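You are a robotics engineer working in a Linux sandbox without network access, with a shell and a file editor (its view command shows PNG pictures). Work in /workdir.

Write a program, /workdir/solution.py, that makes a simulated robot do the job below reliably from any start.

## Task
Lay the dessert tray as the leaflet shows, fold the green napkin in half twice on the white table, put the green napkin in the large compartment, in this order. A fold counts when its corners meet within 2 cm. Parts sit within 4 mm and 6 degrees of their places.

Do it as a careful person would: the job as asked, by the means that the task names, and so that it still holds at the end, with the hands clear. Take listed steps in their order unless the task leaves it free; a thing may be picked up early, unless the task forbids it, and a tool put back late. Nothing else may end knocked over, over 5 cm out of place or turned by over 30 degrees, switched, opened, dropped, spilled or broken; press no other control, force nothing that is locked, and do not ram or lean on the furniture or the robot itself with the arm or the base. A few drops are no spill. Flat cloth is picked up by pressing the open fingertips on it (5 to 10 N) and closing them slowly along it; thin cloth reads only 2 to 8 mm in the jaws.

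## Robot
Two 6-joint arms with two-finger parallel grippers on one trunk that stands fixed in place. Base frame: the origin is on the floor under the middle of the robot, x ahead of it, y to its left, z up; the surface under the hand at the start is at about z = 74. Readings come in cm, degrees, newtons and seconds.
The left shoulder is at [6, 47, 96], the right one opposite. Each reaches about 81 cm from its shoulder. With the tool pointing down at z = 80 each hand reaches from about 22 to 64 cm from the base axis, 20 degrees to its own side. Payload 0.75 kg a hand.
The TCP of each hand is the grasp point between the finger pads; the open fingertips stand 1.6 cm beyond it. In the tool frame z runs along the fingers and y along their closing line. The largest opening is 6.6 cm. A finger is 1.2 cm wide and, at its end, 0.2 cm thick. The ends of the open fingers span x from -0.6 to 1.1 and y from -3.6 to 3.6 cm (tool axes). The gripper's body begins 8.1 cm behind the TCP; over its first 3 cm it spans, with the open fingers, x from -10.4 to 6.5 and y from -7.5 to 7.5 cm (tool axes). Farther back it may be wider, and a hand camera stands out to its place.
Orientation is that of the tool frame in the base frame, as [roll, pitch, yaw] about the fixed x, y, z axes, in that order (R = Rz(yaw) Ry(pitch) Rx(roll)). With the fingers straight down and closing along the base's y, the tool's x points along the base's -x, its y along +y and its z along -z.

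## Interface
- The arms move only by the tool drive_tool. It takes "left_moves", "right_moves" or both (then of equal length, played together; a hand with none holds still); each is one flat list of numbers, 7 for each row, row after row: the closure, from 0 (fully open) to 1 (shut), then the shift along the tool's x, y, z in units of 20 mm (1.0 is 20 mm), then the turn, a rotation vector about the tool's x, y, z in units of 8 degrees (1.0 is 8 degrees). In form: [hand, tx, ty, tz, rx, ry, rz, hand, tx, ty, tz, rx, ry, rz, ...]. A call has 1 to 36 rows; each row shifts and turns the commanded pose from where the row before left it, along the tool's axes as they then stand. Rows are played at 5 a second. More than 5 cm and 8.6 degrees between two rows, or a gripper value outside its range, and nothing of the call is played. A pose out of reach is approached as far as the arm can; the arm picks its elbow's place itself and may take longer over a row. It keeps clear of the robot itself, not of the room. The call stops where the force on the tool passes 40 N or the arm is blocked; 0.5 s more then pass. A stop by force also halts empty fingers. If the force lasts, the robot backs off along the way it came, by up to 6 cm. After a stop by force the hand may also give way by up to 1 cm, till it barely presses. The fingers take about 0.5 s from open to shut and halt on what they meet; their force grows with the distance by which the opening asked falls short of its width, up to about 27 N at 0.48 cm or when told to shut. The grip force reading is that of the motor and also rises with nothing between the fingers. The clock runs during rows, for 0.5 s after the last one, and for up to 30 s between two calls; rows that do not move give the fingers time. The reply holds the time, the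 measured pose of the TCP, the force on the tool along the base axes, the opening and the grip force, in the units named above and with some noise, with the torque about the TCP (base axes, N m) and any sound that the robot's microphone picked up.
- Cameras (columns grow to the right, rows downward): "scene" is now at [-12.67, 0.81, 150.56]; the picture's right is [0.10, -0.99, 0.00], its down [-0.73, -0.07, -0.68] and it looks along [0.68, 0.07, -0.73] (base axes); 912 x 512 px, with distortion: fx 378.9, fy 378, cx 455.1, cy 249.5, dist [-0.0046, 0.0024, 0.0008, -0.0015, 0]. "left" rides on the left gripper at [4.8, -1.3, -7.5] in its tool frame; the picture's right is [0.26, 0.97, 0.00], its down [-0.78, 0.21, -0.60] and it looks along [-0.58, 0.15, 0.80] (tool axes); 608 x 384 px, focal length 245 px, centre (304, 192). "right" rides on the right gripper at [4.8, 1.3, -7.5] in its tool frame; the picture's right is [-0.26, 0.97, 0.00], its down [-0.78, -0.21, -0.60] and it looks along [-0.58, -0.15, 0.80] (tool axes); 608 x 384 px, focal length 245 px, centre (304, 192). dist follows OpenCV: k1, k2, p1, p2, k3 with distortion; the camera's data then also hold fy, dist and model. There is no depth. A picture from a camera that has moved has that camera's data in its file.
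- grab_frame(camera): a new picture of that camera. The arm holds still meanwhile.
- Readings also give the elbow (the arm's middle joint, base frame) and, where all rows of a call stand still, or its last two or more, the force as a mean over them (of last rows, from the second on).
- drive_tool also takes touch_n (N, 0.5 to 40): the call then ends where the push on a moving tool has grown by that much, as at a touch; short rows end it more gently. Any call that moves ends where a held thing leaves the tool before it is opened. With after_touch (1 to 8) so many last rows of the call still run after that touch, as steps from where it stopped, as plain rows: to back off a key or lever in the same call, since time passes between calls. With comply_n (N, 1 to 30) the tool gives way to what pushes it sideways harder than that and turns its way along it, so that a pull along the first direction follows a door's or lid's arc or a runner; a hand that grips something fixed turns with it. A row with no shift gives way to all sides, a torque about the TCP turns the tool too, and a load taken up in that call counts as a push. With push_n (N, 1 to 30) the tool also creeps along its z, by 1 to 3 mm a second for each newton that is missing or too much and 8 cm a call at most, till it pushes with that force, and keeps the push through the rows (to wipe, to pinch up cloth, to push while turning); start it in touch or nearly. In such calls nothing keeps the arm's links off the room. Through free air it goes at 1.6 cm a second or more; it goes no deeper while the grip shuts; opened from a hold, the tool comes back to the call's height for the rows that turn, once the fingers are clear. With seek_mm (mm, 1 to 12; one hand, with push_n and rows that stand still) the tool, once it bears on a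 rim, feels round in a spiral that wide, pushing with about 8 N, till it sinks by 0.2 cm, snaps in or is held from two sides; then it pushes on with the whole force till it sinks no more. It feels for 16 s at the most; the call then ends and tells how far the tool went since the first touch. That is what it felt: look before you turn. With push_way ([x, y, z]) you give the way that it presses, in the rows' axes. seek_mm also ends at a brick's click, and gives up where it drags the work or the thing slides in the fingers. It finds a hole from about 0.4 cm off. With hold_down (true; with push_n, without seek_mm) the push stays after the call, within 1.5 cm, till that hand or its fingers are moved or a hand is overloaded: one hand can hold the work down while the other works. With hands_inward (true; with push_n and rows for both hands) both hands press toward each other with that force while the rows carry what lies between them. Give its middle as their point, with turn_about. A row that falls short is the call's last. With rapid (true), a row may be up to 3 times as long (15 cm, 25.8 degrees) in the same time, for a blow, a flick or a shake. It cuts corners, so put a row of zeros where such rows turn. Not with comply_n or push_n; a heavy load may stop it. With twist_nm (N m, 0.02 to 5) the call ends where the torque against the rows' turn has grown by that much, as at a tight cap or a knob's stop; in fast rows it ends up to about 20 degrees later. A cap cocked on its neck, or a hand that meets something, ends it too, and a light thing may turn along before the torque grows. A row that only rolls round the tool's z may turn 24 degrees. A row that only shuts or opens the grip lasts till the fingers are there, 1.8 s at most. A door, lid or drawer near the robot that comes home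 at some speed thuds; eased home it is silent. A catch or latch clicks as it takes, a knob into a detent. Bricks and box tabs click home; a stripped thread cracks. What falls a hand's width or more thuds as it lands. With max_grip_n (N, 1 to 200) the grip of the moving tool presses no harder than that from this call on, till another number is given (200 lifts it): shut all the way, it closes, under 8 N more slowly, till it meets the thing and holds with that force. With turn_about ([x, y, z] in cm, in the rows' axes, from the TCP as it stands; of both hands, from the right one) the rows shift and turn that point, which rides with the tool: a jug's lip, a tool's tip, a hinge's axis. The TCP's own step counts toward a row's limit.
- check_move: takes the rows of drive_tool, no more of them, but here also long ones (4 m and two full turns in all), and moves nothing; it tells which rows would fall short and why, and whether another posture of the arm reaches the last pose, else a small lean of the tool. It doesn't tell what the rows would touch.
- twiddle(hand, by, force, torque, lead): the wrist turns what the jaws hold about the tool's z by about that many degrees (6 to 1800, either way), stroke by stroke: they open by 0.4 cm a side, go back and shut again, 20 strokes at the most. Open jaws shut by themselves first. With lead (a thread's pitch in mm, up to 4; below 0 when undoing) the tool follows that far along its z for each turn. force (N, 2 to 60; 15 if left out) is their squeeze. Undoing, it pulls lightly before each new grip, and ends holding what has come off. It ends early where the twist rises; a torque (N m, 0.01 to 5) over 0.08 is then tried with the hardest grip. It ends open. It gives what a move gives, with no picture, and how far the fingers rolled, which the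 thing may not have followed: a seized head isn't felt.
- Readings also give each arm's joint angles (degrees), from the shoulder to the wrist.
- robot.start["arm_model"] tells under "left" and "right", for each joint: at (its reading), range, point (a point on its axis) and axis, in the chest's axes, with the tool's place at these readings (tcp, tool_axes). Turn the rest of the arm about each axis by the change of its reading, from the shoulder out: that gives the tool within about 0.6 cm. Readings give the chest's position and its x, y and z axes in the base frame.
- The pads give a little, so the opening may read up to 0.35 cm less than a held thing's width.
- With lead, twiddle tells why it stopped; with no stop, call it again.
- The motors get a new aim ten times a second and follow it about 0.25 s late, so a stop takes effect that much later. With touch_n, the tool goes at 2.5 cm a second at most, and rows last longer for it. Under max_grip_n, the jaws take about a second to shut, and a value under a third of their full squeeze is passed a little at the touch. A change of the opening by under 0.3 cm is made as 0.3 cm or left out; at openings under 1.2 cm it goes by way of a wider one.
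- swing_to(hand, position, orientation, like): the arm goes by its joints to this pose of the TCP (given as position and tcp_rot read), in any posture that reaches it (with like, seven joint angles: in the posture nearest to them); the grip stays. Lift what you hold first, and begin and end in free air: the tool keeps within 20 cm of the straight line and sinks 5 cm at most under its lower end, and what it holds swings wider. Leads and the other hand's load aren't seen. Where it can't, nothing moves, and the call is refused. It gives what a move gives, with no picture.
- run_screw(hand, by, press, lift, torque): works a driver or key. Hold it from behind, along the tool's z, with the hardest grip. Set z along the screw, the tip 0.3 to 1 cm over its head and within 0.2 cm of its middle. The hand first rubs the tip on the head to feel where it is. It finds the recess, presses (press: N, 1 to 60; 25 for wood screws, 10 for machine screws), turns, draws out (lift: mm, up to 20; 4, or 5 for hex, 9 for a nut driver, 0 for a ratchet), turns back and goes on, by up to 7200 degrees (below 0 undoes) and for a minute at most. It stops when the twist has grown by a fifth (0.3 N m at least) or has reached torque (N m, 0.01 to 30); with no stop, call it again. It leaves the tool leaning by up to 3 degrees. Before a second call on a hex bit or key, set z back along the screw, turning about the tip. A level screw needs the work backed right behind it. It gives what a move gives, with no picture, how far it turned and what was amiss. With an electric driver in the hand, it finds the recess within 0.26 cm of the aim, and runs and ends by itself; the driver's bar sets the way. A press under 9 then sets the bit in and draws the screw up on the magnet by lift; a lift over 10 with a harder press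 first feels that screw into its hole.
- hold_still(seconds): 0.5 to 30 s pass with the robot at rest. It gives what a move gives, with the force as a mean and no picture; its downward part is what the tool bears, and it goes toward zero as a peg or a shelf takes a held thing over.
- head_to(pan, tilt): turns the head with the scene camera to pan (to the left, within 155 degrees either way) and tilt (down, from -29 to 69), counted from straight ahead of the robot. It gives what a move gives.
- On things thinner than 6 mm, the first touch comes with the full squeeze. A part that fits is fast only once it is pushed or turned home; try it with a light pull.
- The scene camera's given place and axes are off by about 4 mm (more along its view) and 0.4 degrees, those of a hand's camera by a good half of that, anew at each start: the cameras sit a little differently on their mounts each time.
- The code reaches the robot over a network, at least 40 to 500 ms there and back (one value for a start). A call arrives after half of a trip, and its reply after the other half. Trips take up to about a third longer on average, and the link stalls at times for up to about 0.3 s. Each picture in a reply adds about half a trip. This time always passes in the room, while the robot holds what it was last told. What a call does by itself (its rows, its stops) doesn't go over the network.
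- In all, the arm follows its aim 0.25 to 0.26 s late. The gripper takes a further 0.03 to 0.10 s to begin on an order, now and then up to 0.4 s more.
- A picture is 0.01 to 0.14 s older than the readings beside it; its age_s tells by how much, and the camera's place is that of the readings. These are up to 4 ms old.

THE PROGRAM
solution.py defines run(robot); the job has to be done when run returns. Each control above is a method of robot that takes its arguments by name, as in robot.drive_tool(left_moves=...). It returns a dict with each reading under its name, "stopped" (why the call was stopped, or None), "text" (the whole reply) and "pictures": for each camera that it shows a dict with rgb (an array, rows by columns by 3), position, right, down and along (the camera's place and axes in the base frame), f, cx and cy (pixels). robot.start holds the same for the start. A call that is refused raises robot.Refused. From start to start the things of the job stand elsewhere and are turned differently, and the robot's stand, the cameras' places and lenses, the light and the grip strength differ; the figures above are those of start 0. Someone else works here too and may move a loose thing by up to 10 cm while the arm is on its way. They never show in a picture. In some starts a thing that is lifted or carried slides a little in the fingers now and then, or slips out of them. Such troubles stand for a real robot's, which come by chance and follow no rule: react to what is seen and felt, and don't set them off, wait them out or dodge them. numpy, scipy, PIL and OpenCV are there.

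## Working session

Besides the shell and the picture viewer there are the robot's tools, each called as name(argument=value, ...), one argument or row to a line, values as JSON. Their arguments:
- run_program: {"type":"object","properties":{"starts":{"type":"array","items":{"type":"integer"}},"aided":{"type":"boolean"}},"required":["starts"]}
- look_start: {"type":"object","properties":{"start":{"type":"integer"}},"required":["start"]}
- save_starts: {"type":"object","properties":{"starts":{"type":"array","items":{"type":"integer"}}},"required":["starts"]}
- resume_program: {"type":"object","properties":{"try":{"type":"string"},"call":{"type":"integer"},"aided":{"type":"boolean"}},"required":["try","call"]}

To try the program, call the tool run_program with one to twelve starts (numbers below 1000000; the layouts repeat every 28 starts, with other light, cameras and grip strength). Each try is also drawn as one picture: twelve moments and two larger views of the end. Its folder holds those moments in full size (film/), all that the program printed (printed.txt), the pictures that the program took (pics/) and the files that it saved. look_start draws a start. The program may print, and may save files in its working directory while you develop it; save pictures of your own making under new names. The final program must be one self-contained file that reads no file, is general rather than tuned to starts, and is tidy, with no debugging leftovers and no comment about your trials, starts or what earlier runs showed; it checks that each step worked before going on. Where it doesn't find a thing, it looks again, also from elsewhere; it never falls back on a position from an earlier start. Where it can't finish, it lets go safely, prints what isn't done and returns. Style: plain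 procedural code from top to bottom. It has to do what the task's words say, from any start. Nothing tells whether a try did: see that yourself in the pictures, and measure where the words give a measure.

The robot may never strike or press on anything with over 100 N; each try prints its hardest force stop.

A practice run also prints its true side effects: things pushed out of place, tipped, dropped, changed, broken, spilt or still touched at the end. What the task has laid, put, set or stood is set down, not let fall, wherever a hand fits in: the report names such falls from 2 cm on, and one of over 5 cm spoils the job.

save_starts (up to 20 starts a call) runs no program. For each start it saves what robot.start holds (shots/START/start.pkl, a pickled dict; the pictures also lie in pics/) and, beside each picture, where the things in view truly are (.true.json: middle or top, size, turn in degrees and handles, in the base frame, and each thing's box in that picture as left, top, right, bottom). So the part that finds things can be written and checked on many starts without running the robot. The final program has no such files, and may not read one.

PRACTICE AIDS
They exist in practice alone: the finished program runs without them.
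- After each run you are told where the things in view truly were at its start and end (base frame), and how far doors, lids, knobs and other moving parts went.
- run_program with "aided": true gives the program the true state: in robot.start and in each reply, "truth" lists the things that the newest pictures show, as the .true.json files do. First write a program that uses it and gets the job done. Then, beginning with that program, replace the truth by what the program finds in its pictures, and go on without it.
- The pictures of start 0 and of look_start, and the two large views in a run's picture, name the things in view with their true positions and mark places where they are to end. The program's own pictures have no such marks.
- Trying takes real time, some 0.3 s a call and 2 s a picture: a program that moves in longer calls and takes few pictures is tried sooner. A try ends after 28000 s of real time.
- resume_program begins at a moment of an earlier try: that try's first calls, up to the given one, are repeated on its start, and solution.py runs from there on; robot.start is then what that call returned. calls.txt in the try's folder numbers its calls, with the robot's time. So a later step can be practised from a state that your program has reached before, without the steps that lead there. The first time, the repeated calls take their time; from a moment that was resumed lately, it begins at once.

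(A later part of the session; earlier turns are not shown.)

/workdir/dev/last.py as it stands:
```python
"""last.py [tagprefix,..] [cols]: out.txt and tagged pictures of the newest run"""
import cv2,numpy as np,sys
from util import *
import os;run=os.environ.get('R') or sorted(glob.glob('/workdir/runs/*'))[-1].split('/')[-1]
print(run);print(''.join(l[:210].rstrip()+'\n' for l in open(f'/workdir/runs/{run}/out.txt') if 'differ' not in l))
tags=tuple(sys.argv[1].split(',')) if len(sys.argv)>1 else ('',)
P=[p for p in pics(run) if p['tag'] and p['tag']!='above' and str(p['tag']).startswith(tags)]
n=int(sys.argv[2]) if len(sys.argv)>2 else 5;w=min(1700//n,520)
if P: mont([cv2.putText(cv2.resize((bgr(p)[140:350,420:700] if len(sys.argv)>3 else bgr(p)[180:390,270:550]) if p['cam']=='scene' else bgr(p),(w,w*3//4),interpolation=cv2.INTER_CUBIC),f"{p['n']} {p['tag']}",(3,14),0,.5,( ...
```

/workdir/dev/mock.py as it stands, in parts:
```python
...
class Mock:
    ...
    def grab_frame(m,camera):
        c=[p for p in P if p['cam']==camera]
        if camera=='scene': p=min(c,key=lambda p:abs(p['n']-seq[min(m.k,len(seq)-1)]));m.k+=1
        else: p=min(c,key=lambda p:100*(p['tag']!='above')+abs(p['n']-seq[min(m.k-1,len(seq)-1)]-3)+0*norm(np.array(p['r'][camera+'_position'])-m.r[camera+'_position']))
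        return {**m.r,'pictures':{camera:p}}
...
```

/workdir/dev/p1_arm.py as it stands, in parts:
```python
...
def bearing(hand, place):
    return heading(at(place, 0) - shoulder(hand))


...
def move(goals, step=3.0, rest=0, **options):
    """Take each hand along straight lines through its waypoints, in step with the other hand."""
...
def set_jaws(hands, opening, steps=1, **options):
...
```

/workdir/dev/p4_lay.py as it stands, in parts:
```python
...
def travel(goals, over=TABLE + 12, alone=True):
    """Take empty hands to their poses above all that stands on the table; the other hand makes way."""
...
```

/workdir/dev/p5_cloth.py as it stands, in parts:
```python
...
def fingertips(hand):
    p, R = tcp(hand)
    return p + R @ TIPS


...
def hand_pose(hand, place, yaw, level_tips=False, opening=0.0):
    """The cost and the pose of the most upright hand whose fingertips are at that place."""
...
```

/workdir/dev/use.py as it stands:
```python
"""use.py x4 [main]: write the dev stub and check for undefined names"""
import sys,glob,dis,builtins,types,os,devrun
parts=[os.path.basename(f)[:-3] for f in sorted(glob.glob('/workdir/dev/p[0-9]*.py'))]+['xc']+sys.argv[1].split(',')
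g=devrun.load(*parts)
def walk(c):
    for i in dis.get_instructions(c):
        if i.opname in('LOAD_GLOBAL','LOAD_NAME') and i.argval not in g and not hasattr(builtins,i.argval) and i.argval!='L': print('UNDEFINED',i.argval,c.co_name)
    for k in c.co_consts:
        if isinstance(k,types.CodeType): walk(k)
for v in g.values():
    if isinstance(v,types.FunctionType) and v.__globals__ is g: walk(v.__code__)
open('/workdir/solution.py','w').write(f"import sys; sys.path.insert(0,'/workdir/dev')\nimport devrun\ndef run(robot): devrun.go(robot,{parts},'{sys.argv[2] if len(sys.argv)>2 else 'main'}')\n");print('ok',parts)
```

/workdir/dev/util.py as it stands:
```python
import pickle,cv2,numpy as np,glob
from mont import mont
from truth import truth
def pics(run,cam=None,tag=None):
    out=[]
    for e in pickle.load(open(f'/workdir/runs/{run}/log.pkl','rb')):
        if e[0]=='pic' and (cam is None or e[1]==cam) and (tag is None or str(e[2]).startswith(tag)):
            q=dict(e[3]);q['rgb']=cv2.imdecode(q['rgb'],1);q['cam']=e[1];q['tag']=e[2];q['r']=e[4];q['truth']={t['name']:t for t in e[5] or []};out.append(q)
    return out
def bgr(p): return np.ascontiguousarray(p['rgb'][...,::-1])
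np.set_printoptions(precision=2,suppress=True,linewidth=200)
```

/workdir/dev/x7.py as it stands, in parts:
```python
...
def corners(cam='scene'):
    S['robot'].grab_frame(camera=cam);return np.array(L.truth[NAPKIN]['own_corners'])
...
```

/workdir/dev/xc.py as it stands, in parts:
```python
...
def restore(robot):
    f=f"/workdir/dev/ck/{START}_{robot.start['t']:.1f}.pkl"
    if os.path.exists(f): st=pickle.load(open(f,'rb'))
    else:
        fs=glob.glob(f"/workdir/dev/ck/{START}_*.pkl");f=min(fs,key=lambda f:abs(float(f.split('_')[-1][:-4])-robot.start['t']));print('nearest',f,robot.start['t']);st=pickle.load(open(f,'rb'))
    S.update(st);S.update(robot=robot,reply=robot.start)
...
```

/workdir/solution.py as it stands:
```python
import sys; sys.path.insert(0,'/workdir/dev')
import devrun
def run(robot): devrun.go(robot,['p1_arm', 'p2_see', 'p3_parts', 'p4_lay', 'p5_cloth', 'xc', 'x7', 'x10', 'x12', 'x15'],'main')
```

View /workdir/dev/a.png

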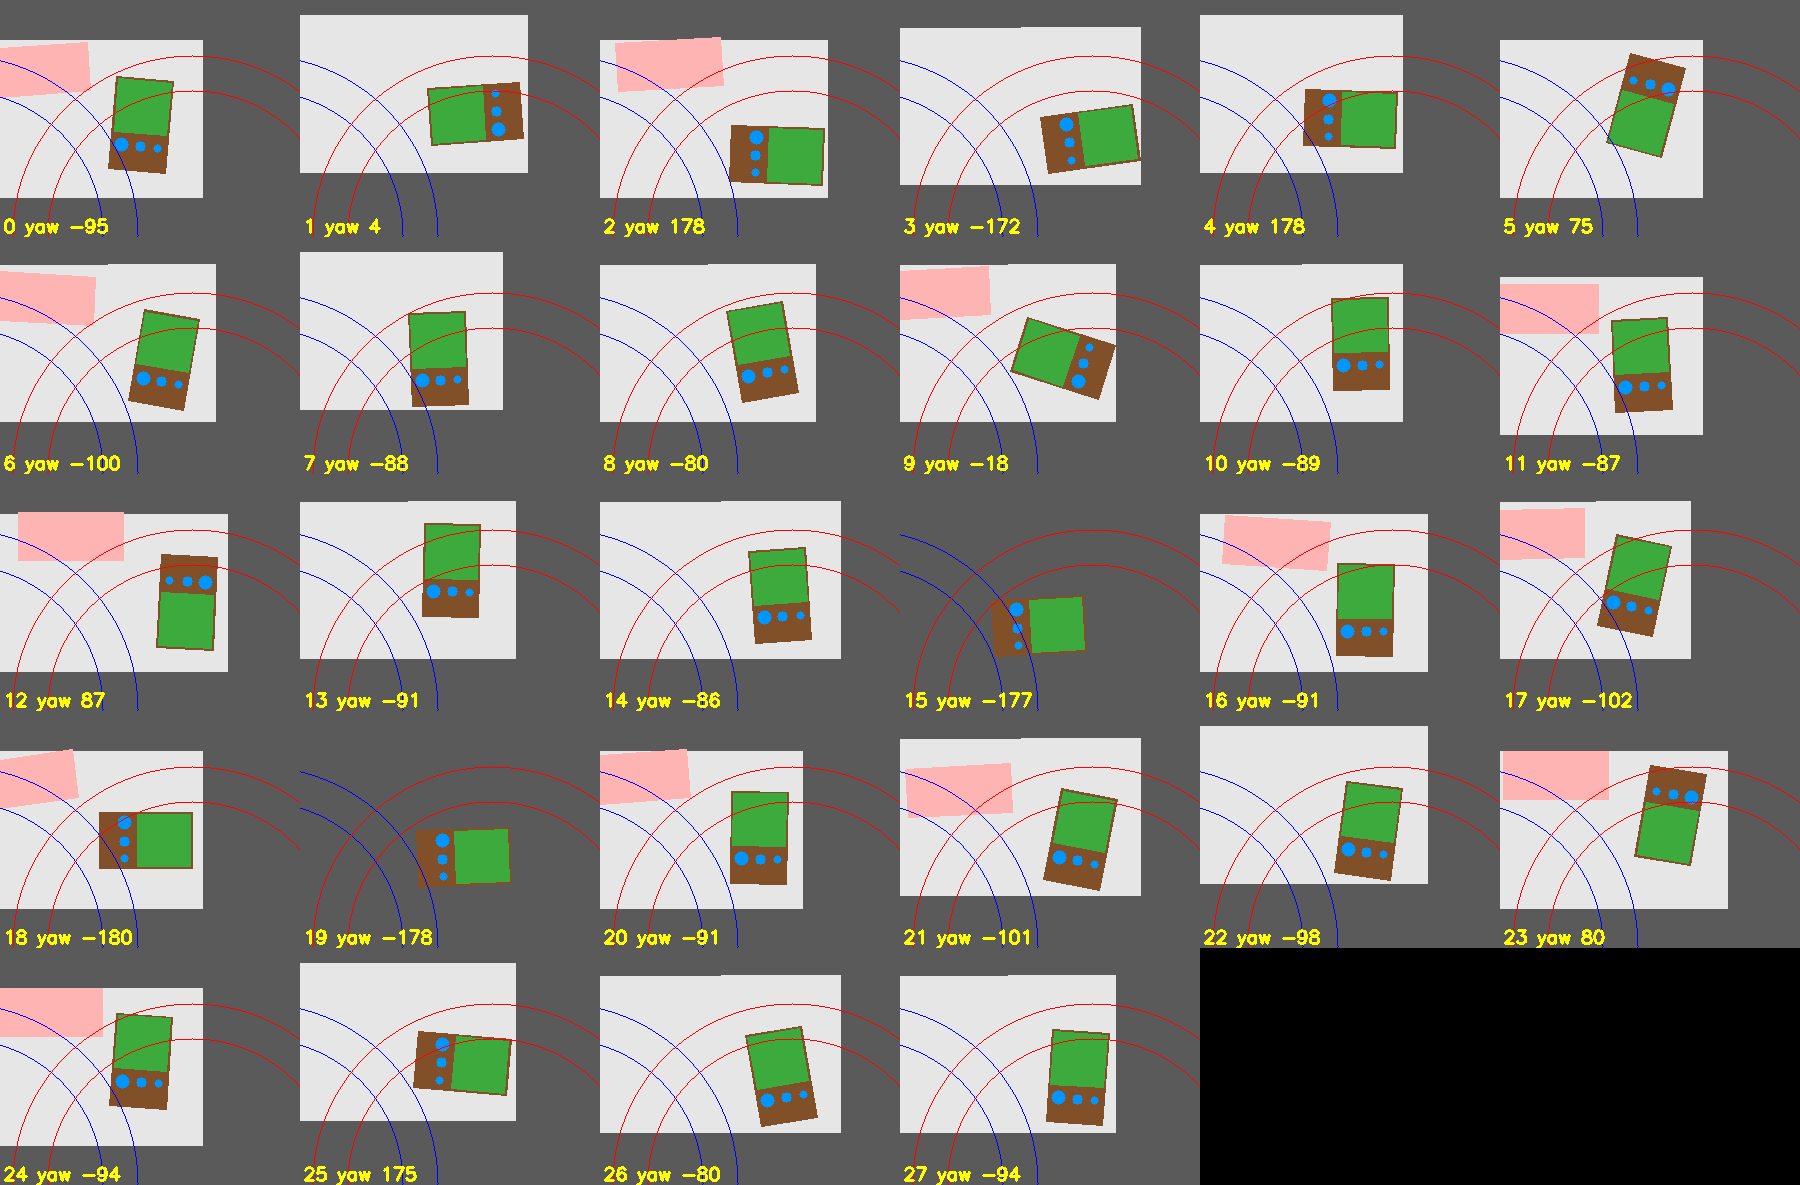

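```bash
cd /workdir/dev; cat > x16.py <<'EOF'
def cs(tag,*cams):
    L.tag='s'+tag
    for c in cams: S['robot'].grab_frame(camera=c)
    C=corners();L.tag='';note(tag,C[:,:2].round(1).tolist(),(C[:,2]-TABLE).round(1));return C
def slide(spots,shifts,depth=0.0,opening=0.0,yaws=None):
    poses={h:hand_pose(h,at(spots[h],TABLE),(yaws or {}).get(h,bearing(h,spots[h])),True,opening)[1] for h in spots}
    for h in spots: S['closure'][h]=1-opening/OPENING
    travel({h:(p+3*UP,R) for h,(p,R) in poses.items()},alone=False,over=TABLE+6)
    move({h:[(p+1.0*UP,R)] for h,(p,R) in poses.items()},step=1.2,rest=1);f0={h:S['reply'][h+'_force'][2] for h in spots}
    move({h:[(p-depth*UP,R)] for h,(p,R) in poses.items()},step=0.5,rest=1);a={h:fingertips(h) for h in spots}
    note('press',[(round(S['reply'][h+'_force'][2]-f0[h],1),round(a[h][2]-TABLE,2)) for h in spots])
    move({h:[(p-depth*UP+at(shifts[h],0),R)] for h,(p,R) in poses.items()},step=0.5,rest=1)
    note('went',[fingertips(h)-a[h] for h in spots])
    move({h:[(tcp(h)[0]+6*UP,R)] for h,(p,R) in poses.items()},step=1.5)
def main(robot):
    restore(robot);cs('held','left','right')
    set_jaws(SIDE,2.0,2)
    move({hand: [(p - 5 * R[:, 2] - [1,0,0], R), (p - 6 * R[:, 2] + 6 * UP, R)] for hand in SIDE for p, R in [tcp(hand)]}, step=1.2)
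    C=cs('free','left','right');x=C[:,0].mean();yl,yr=C[:,1].max(),C[:,1].min()
    slide({'left':[x-4,yl-4]},{'left':[2,0]},opening=1.0);cs('L+2','left')
    slide({'left':[x-4,yl-4]},{'left':[-2,0]},opening=1.0);cs('L-2','left')
    slide({'left':[x-4,yl-4],'right':[x-4,yr+4]},{'left':[-2,0],'right':[-2,0]},opening=1.0);cs('B-2','left')
    slide({'left':[x-6,yl-4],'right':[x-6,yr+4]},{'left':[2,0],'right':[2,0]},opening=1.0,depth=-0.25);cs('B+2','left')
    slide({'left':[x-6,yl-4]},{'left':[0,1.5]},opening=1.0);cs('Ly','left')
EOF
python use.py x7,x10,x12,x16; cat x11.py | head -30
```

```text
ok ['p1_arm', 'p2_see', 'p3_parts', 'p4_lay', 'p5_cloth', 'xc', 'x7', 'x10', 'x12', 'x16']
def corner_gaps(tag):
    L.tag='s'+tag;C=corners();L.tag='';G=fingertips('left')
    note(tag,'K',C[:,:2].round(1).tolist(),'inner-outer',(C[2]-C[3])[:2].round(1),(C[1]-C[0])[:2].round(1),'top',L.truth[NAPKIN]['top_z'],'G',G,width('left'))
def main(robot):
    restore(robot)
    G=fingertips('left');C=(G+fingertips('right'))[:2]/2-[2.2,0];P0=tcp('left')
    set_jaws(['right'],2.0,2);p,R=tcp('right');move({'right':[(p-5*R[:,2]-[1,0,0],R),(p-6*R[:,2]+[0,-22,12],R)]},step=2.5)
    def go(stops,step=1.5): move({'left':[swing_pose(C,a,b,r,0,t) for a,b,r,t in stops]},step=step)
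    go([(45,45,15,25),(42,90,15,0),(32,120,15,0)]);corner_gaps('a')
    go([(22,135,15,0)]);corner_gaps('b')
    go([(12,145,15,0)]);corner_gaps('c')
    go([(4,155,15,15)]);corner_gaps('d')
    go([(0,168,15,30),(0,180,15,35)]);corner_gaps('high')
    go([(-2,160,15,20),(-3,140,15,20),(-2,160,15,30),(0,180,15,35)]);corner_gaps('lifted')
    go([(-4,180,15,35)]);corner_gaps('over')
    go([(0,180,15,35)]);corner_gaps('back')
    go([(0,180,17,35)]);corner_gaps('pull')
    go([(0,180,13,35)]);corner_gaps('push')
    go([(0,180,15,35)]);corner_gaps('back')
    go([(4,173,15,30),(10,175,15,15),(20,175,15,0)]);corner_gaps('rev')
    go([(10,180,15,15),(4,180,15,30),(0,180,15,35)]);corner_gaps('low')
    go([(4,173,15,30),(10,170,15,15),(20,168,15,0),(30,165,15,0),(45,160,15,0)]);corner_gaps('rev')
    go([(50,130,15,0),(50,90,15,0),(50,45,15,25)]);move({'left':[P0]},step=1.5);corner_gaps('undone')
```

resume_program(
  try="032_start0",
  call=113,
  aided=true,
)

```text
start 0: the program ran to its end; ended at 398 s after 43 calls; force stops 0; side effects: none; picture: runs/046_start0/film.png
truly, at the start (base frame, cm): dessert tray middle [49.9, -26.4, 75.0], turned -95.0 degrees; mousse glass middle [43.3, 8.3, 77.2], turned 62.0 degrees; cherry middle [34.7, 3.6, 75.0], turned -52.0 degrees; cream jug middle [46.9, -6.0, 76.5], turned -125.0 degrees; jug lid middle [55.7, -5.9, 75.3], turned -72.0 degrees; macaron middle [55.5, 1.4, 75.0], turned -144.0 degrees; small spoon middle [28.4, 12.0, 74.5], turned 133.0 degrees; green napkin middle [46.1, 29.7, 76.3], its own corners [[51.5, 28.7, 74.1], [48.9, 20.3, 74.1], [41.5, 24.0, 74.1], [47.7, 41.0, 74.1]], 21% lying open; white table top [52.5, 10.0, 74.0], turned -90.0 degrees; large compartment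 top [57.1, -27.1, 74.5], turned -95.0 degrees; dessert tray leaflet middle [71.9, 15.4, 87.3], turned -86.0 degrees
truly, at the end (base frame, cm): dessert tray middle [49.9, -26.4, 75.0], turned -95.0 degrees; mousse glass middle [60.5, 80.9, 77.2], turned 132.0 degrees; cherry middle [47.5, 82.1, 75.0], turned 45.0 degrees; cream jug middle [41.4, -26.3, 77.5], turned -143.0 degrees; jug lid middle [36.8, -16.5, 75.9], turned -68.0 degrees; macaron middle [42.3, 82.2, 75.0], turned -58.0 degrees; small spoon middle [36.8, 79.2, 74.5], turned -120.0 degrees; green napkin middle [41.4, 12.5, 74.2], its own corners [[48.5, -4.3, 74.1], [49.0, -4.4, 74.2], [49.2, 29.0, 74.3], [49.4, 29.1, 74.1]], 51% lying open; white table top [52.5, 10.0, 74.0], turned -90.0 degrees; large compartment top [57.1, -27.1, 74.5], turned -95.0 degrees; dessert tray leaflet middle [71.9, 15.4, 87.3], turned -86.0 degrees
```

```bash
cd /workdir/dev; python last.py s 4
```

```text
046_start0
3 held [[50.0, -4.5], [50.8, -4.6], [49.7, 28.5], [49.8, 28.6]] [0.1 0.1 0.5 0.1]
8 free [[50.0, -4.6], [50.7, -4.7], [49.6, 28.4], [49.8, 28.6]] [0.1 0.1 0.5 0.1]
11 press [(-0.5, np.float64(0.01))]
12 went [array([ 1.98,  0.08, -0.04])]
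15 L+2 [[50.0, -4.6], [50.6, -4.7], [50.2, 28.3], [50.1, 28.5]] [0.1 0.1 0.3 0.1]
18 press [(0.2, np.float64(-0.05))]
19 went [array([-1.69, -0.05,  0.08])]
22 L-2 [[50.0, -4.6], [50.6, -4.7], [50.0, 28.3], [49.9, 28.5]] [0.1 0.1 0.3 0.1]
25 press [(0.4, np.float64(-0.11)), (-0.7, np.float64(0.2))]
26 went [array([-1.8 , -0.08,  0.13]), array([-2.12, -0.09, -0.22])]
29 B-2 [[48.0, -4.8], [48.6, -5.1], [49.3, 28.3], [49.5, 28.4]] [0.1 0.2 0.3 0.1]
32 press [(-0.7, np.float64(0.18)), (-0.1, np.float64(0.43))]
33 went [array([ 1.76, -0.06,  0.11]), array([ 2.06, -0.04, -0.01])]
36 B+2 [[48.0, -4.8], [48.6, -5.1], [49.3, 28.3], [49.5, 28.4]] [0.1 0.2 0.3 0.1]
39 press [(0.7, np.float64(0.16))]
40 went [array([-0.32,  1.64, -0.25])]
43 Ly [[48.5, -4.3], [49.0, -4.4], [49.2, 29.0], [49.4, 29.1]] [0.1 0.2 0.3 0.1]
real 127
```

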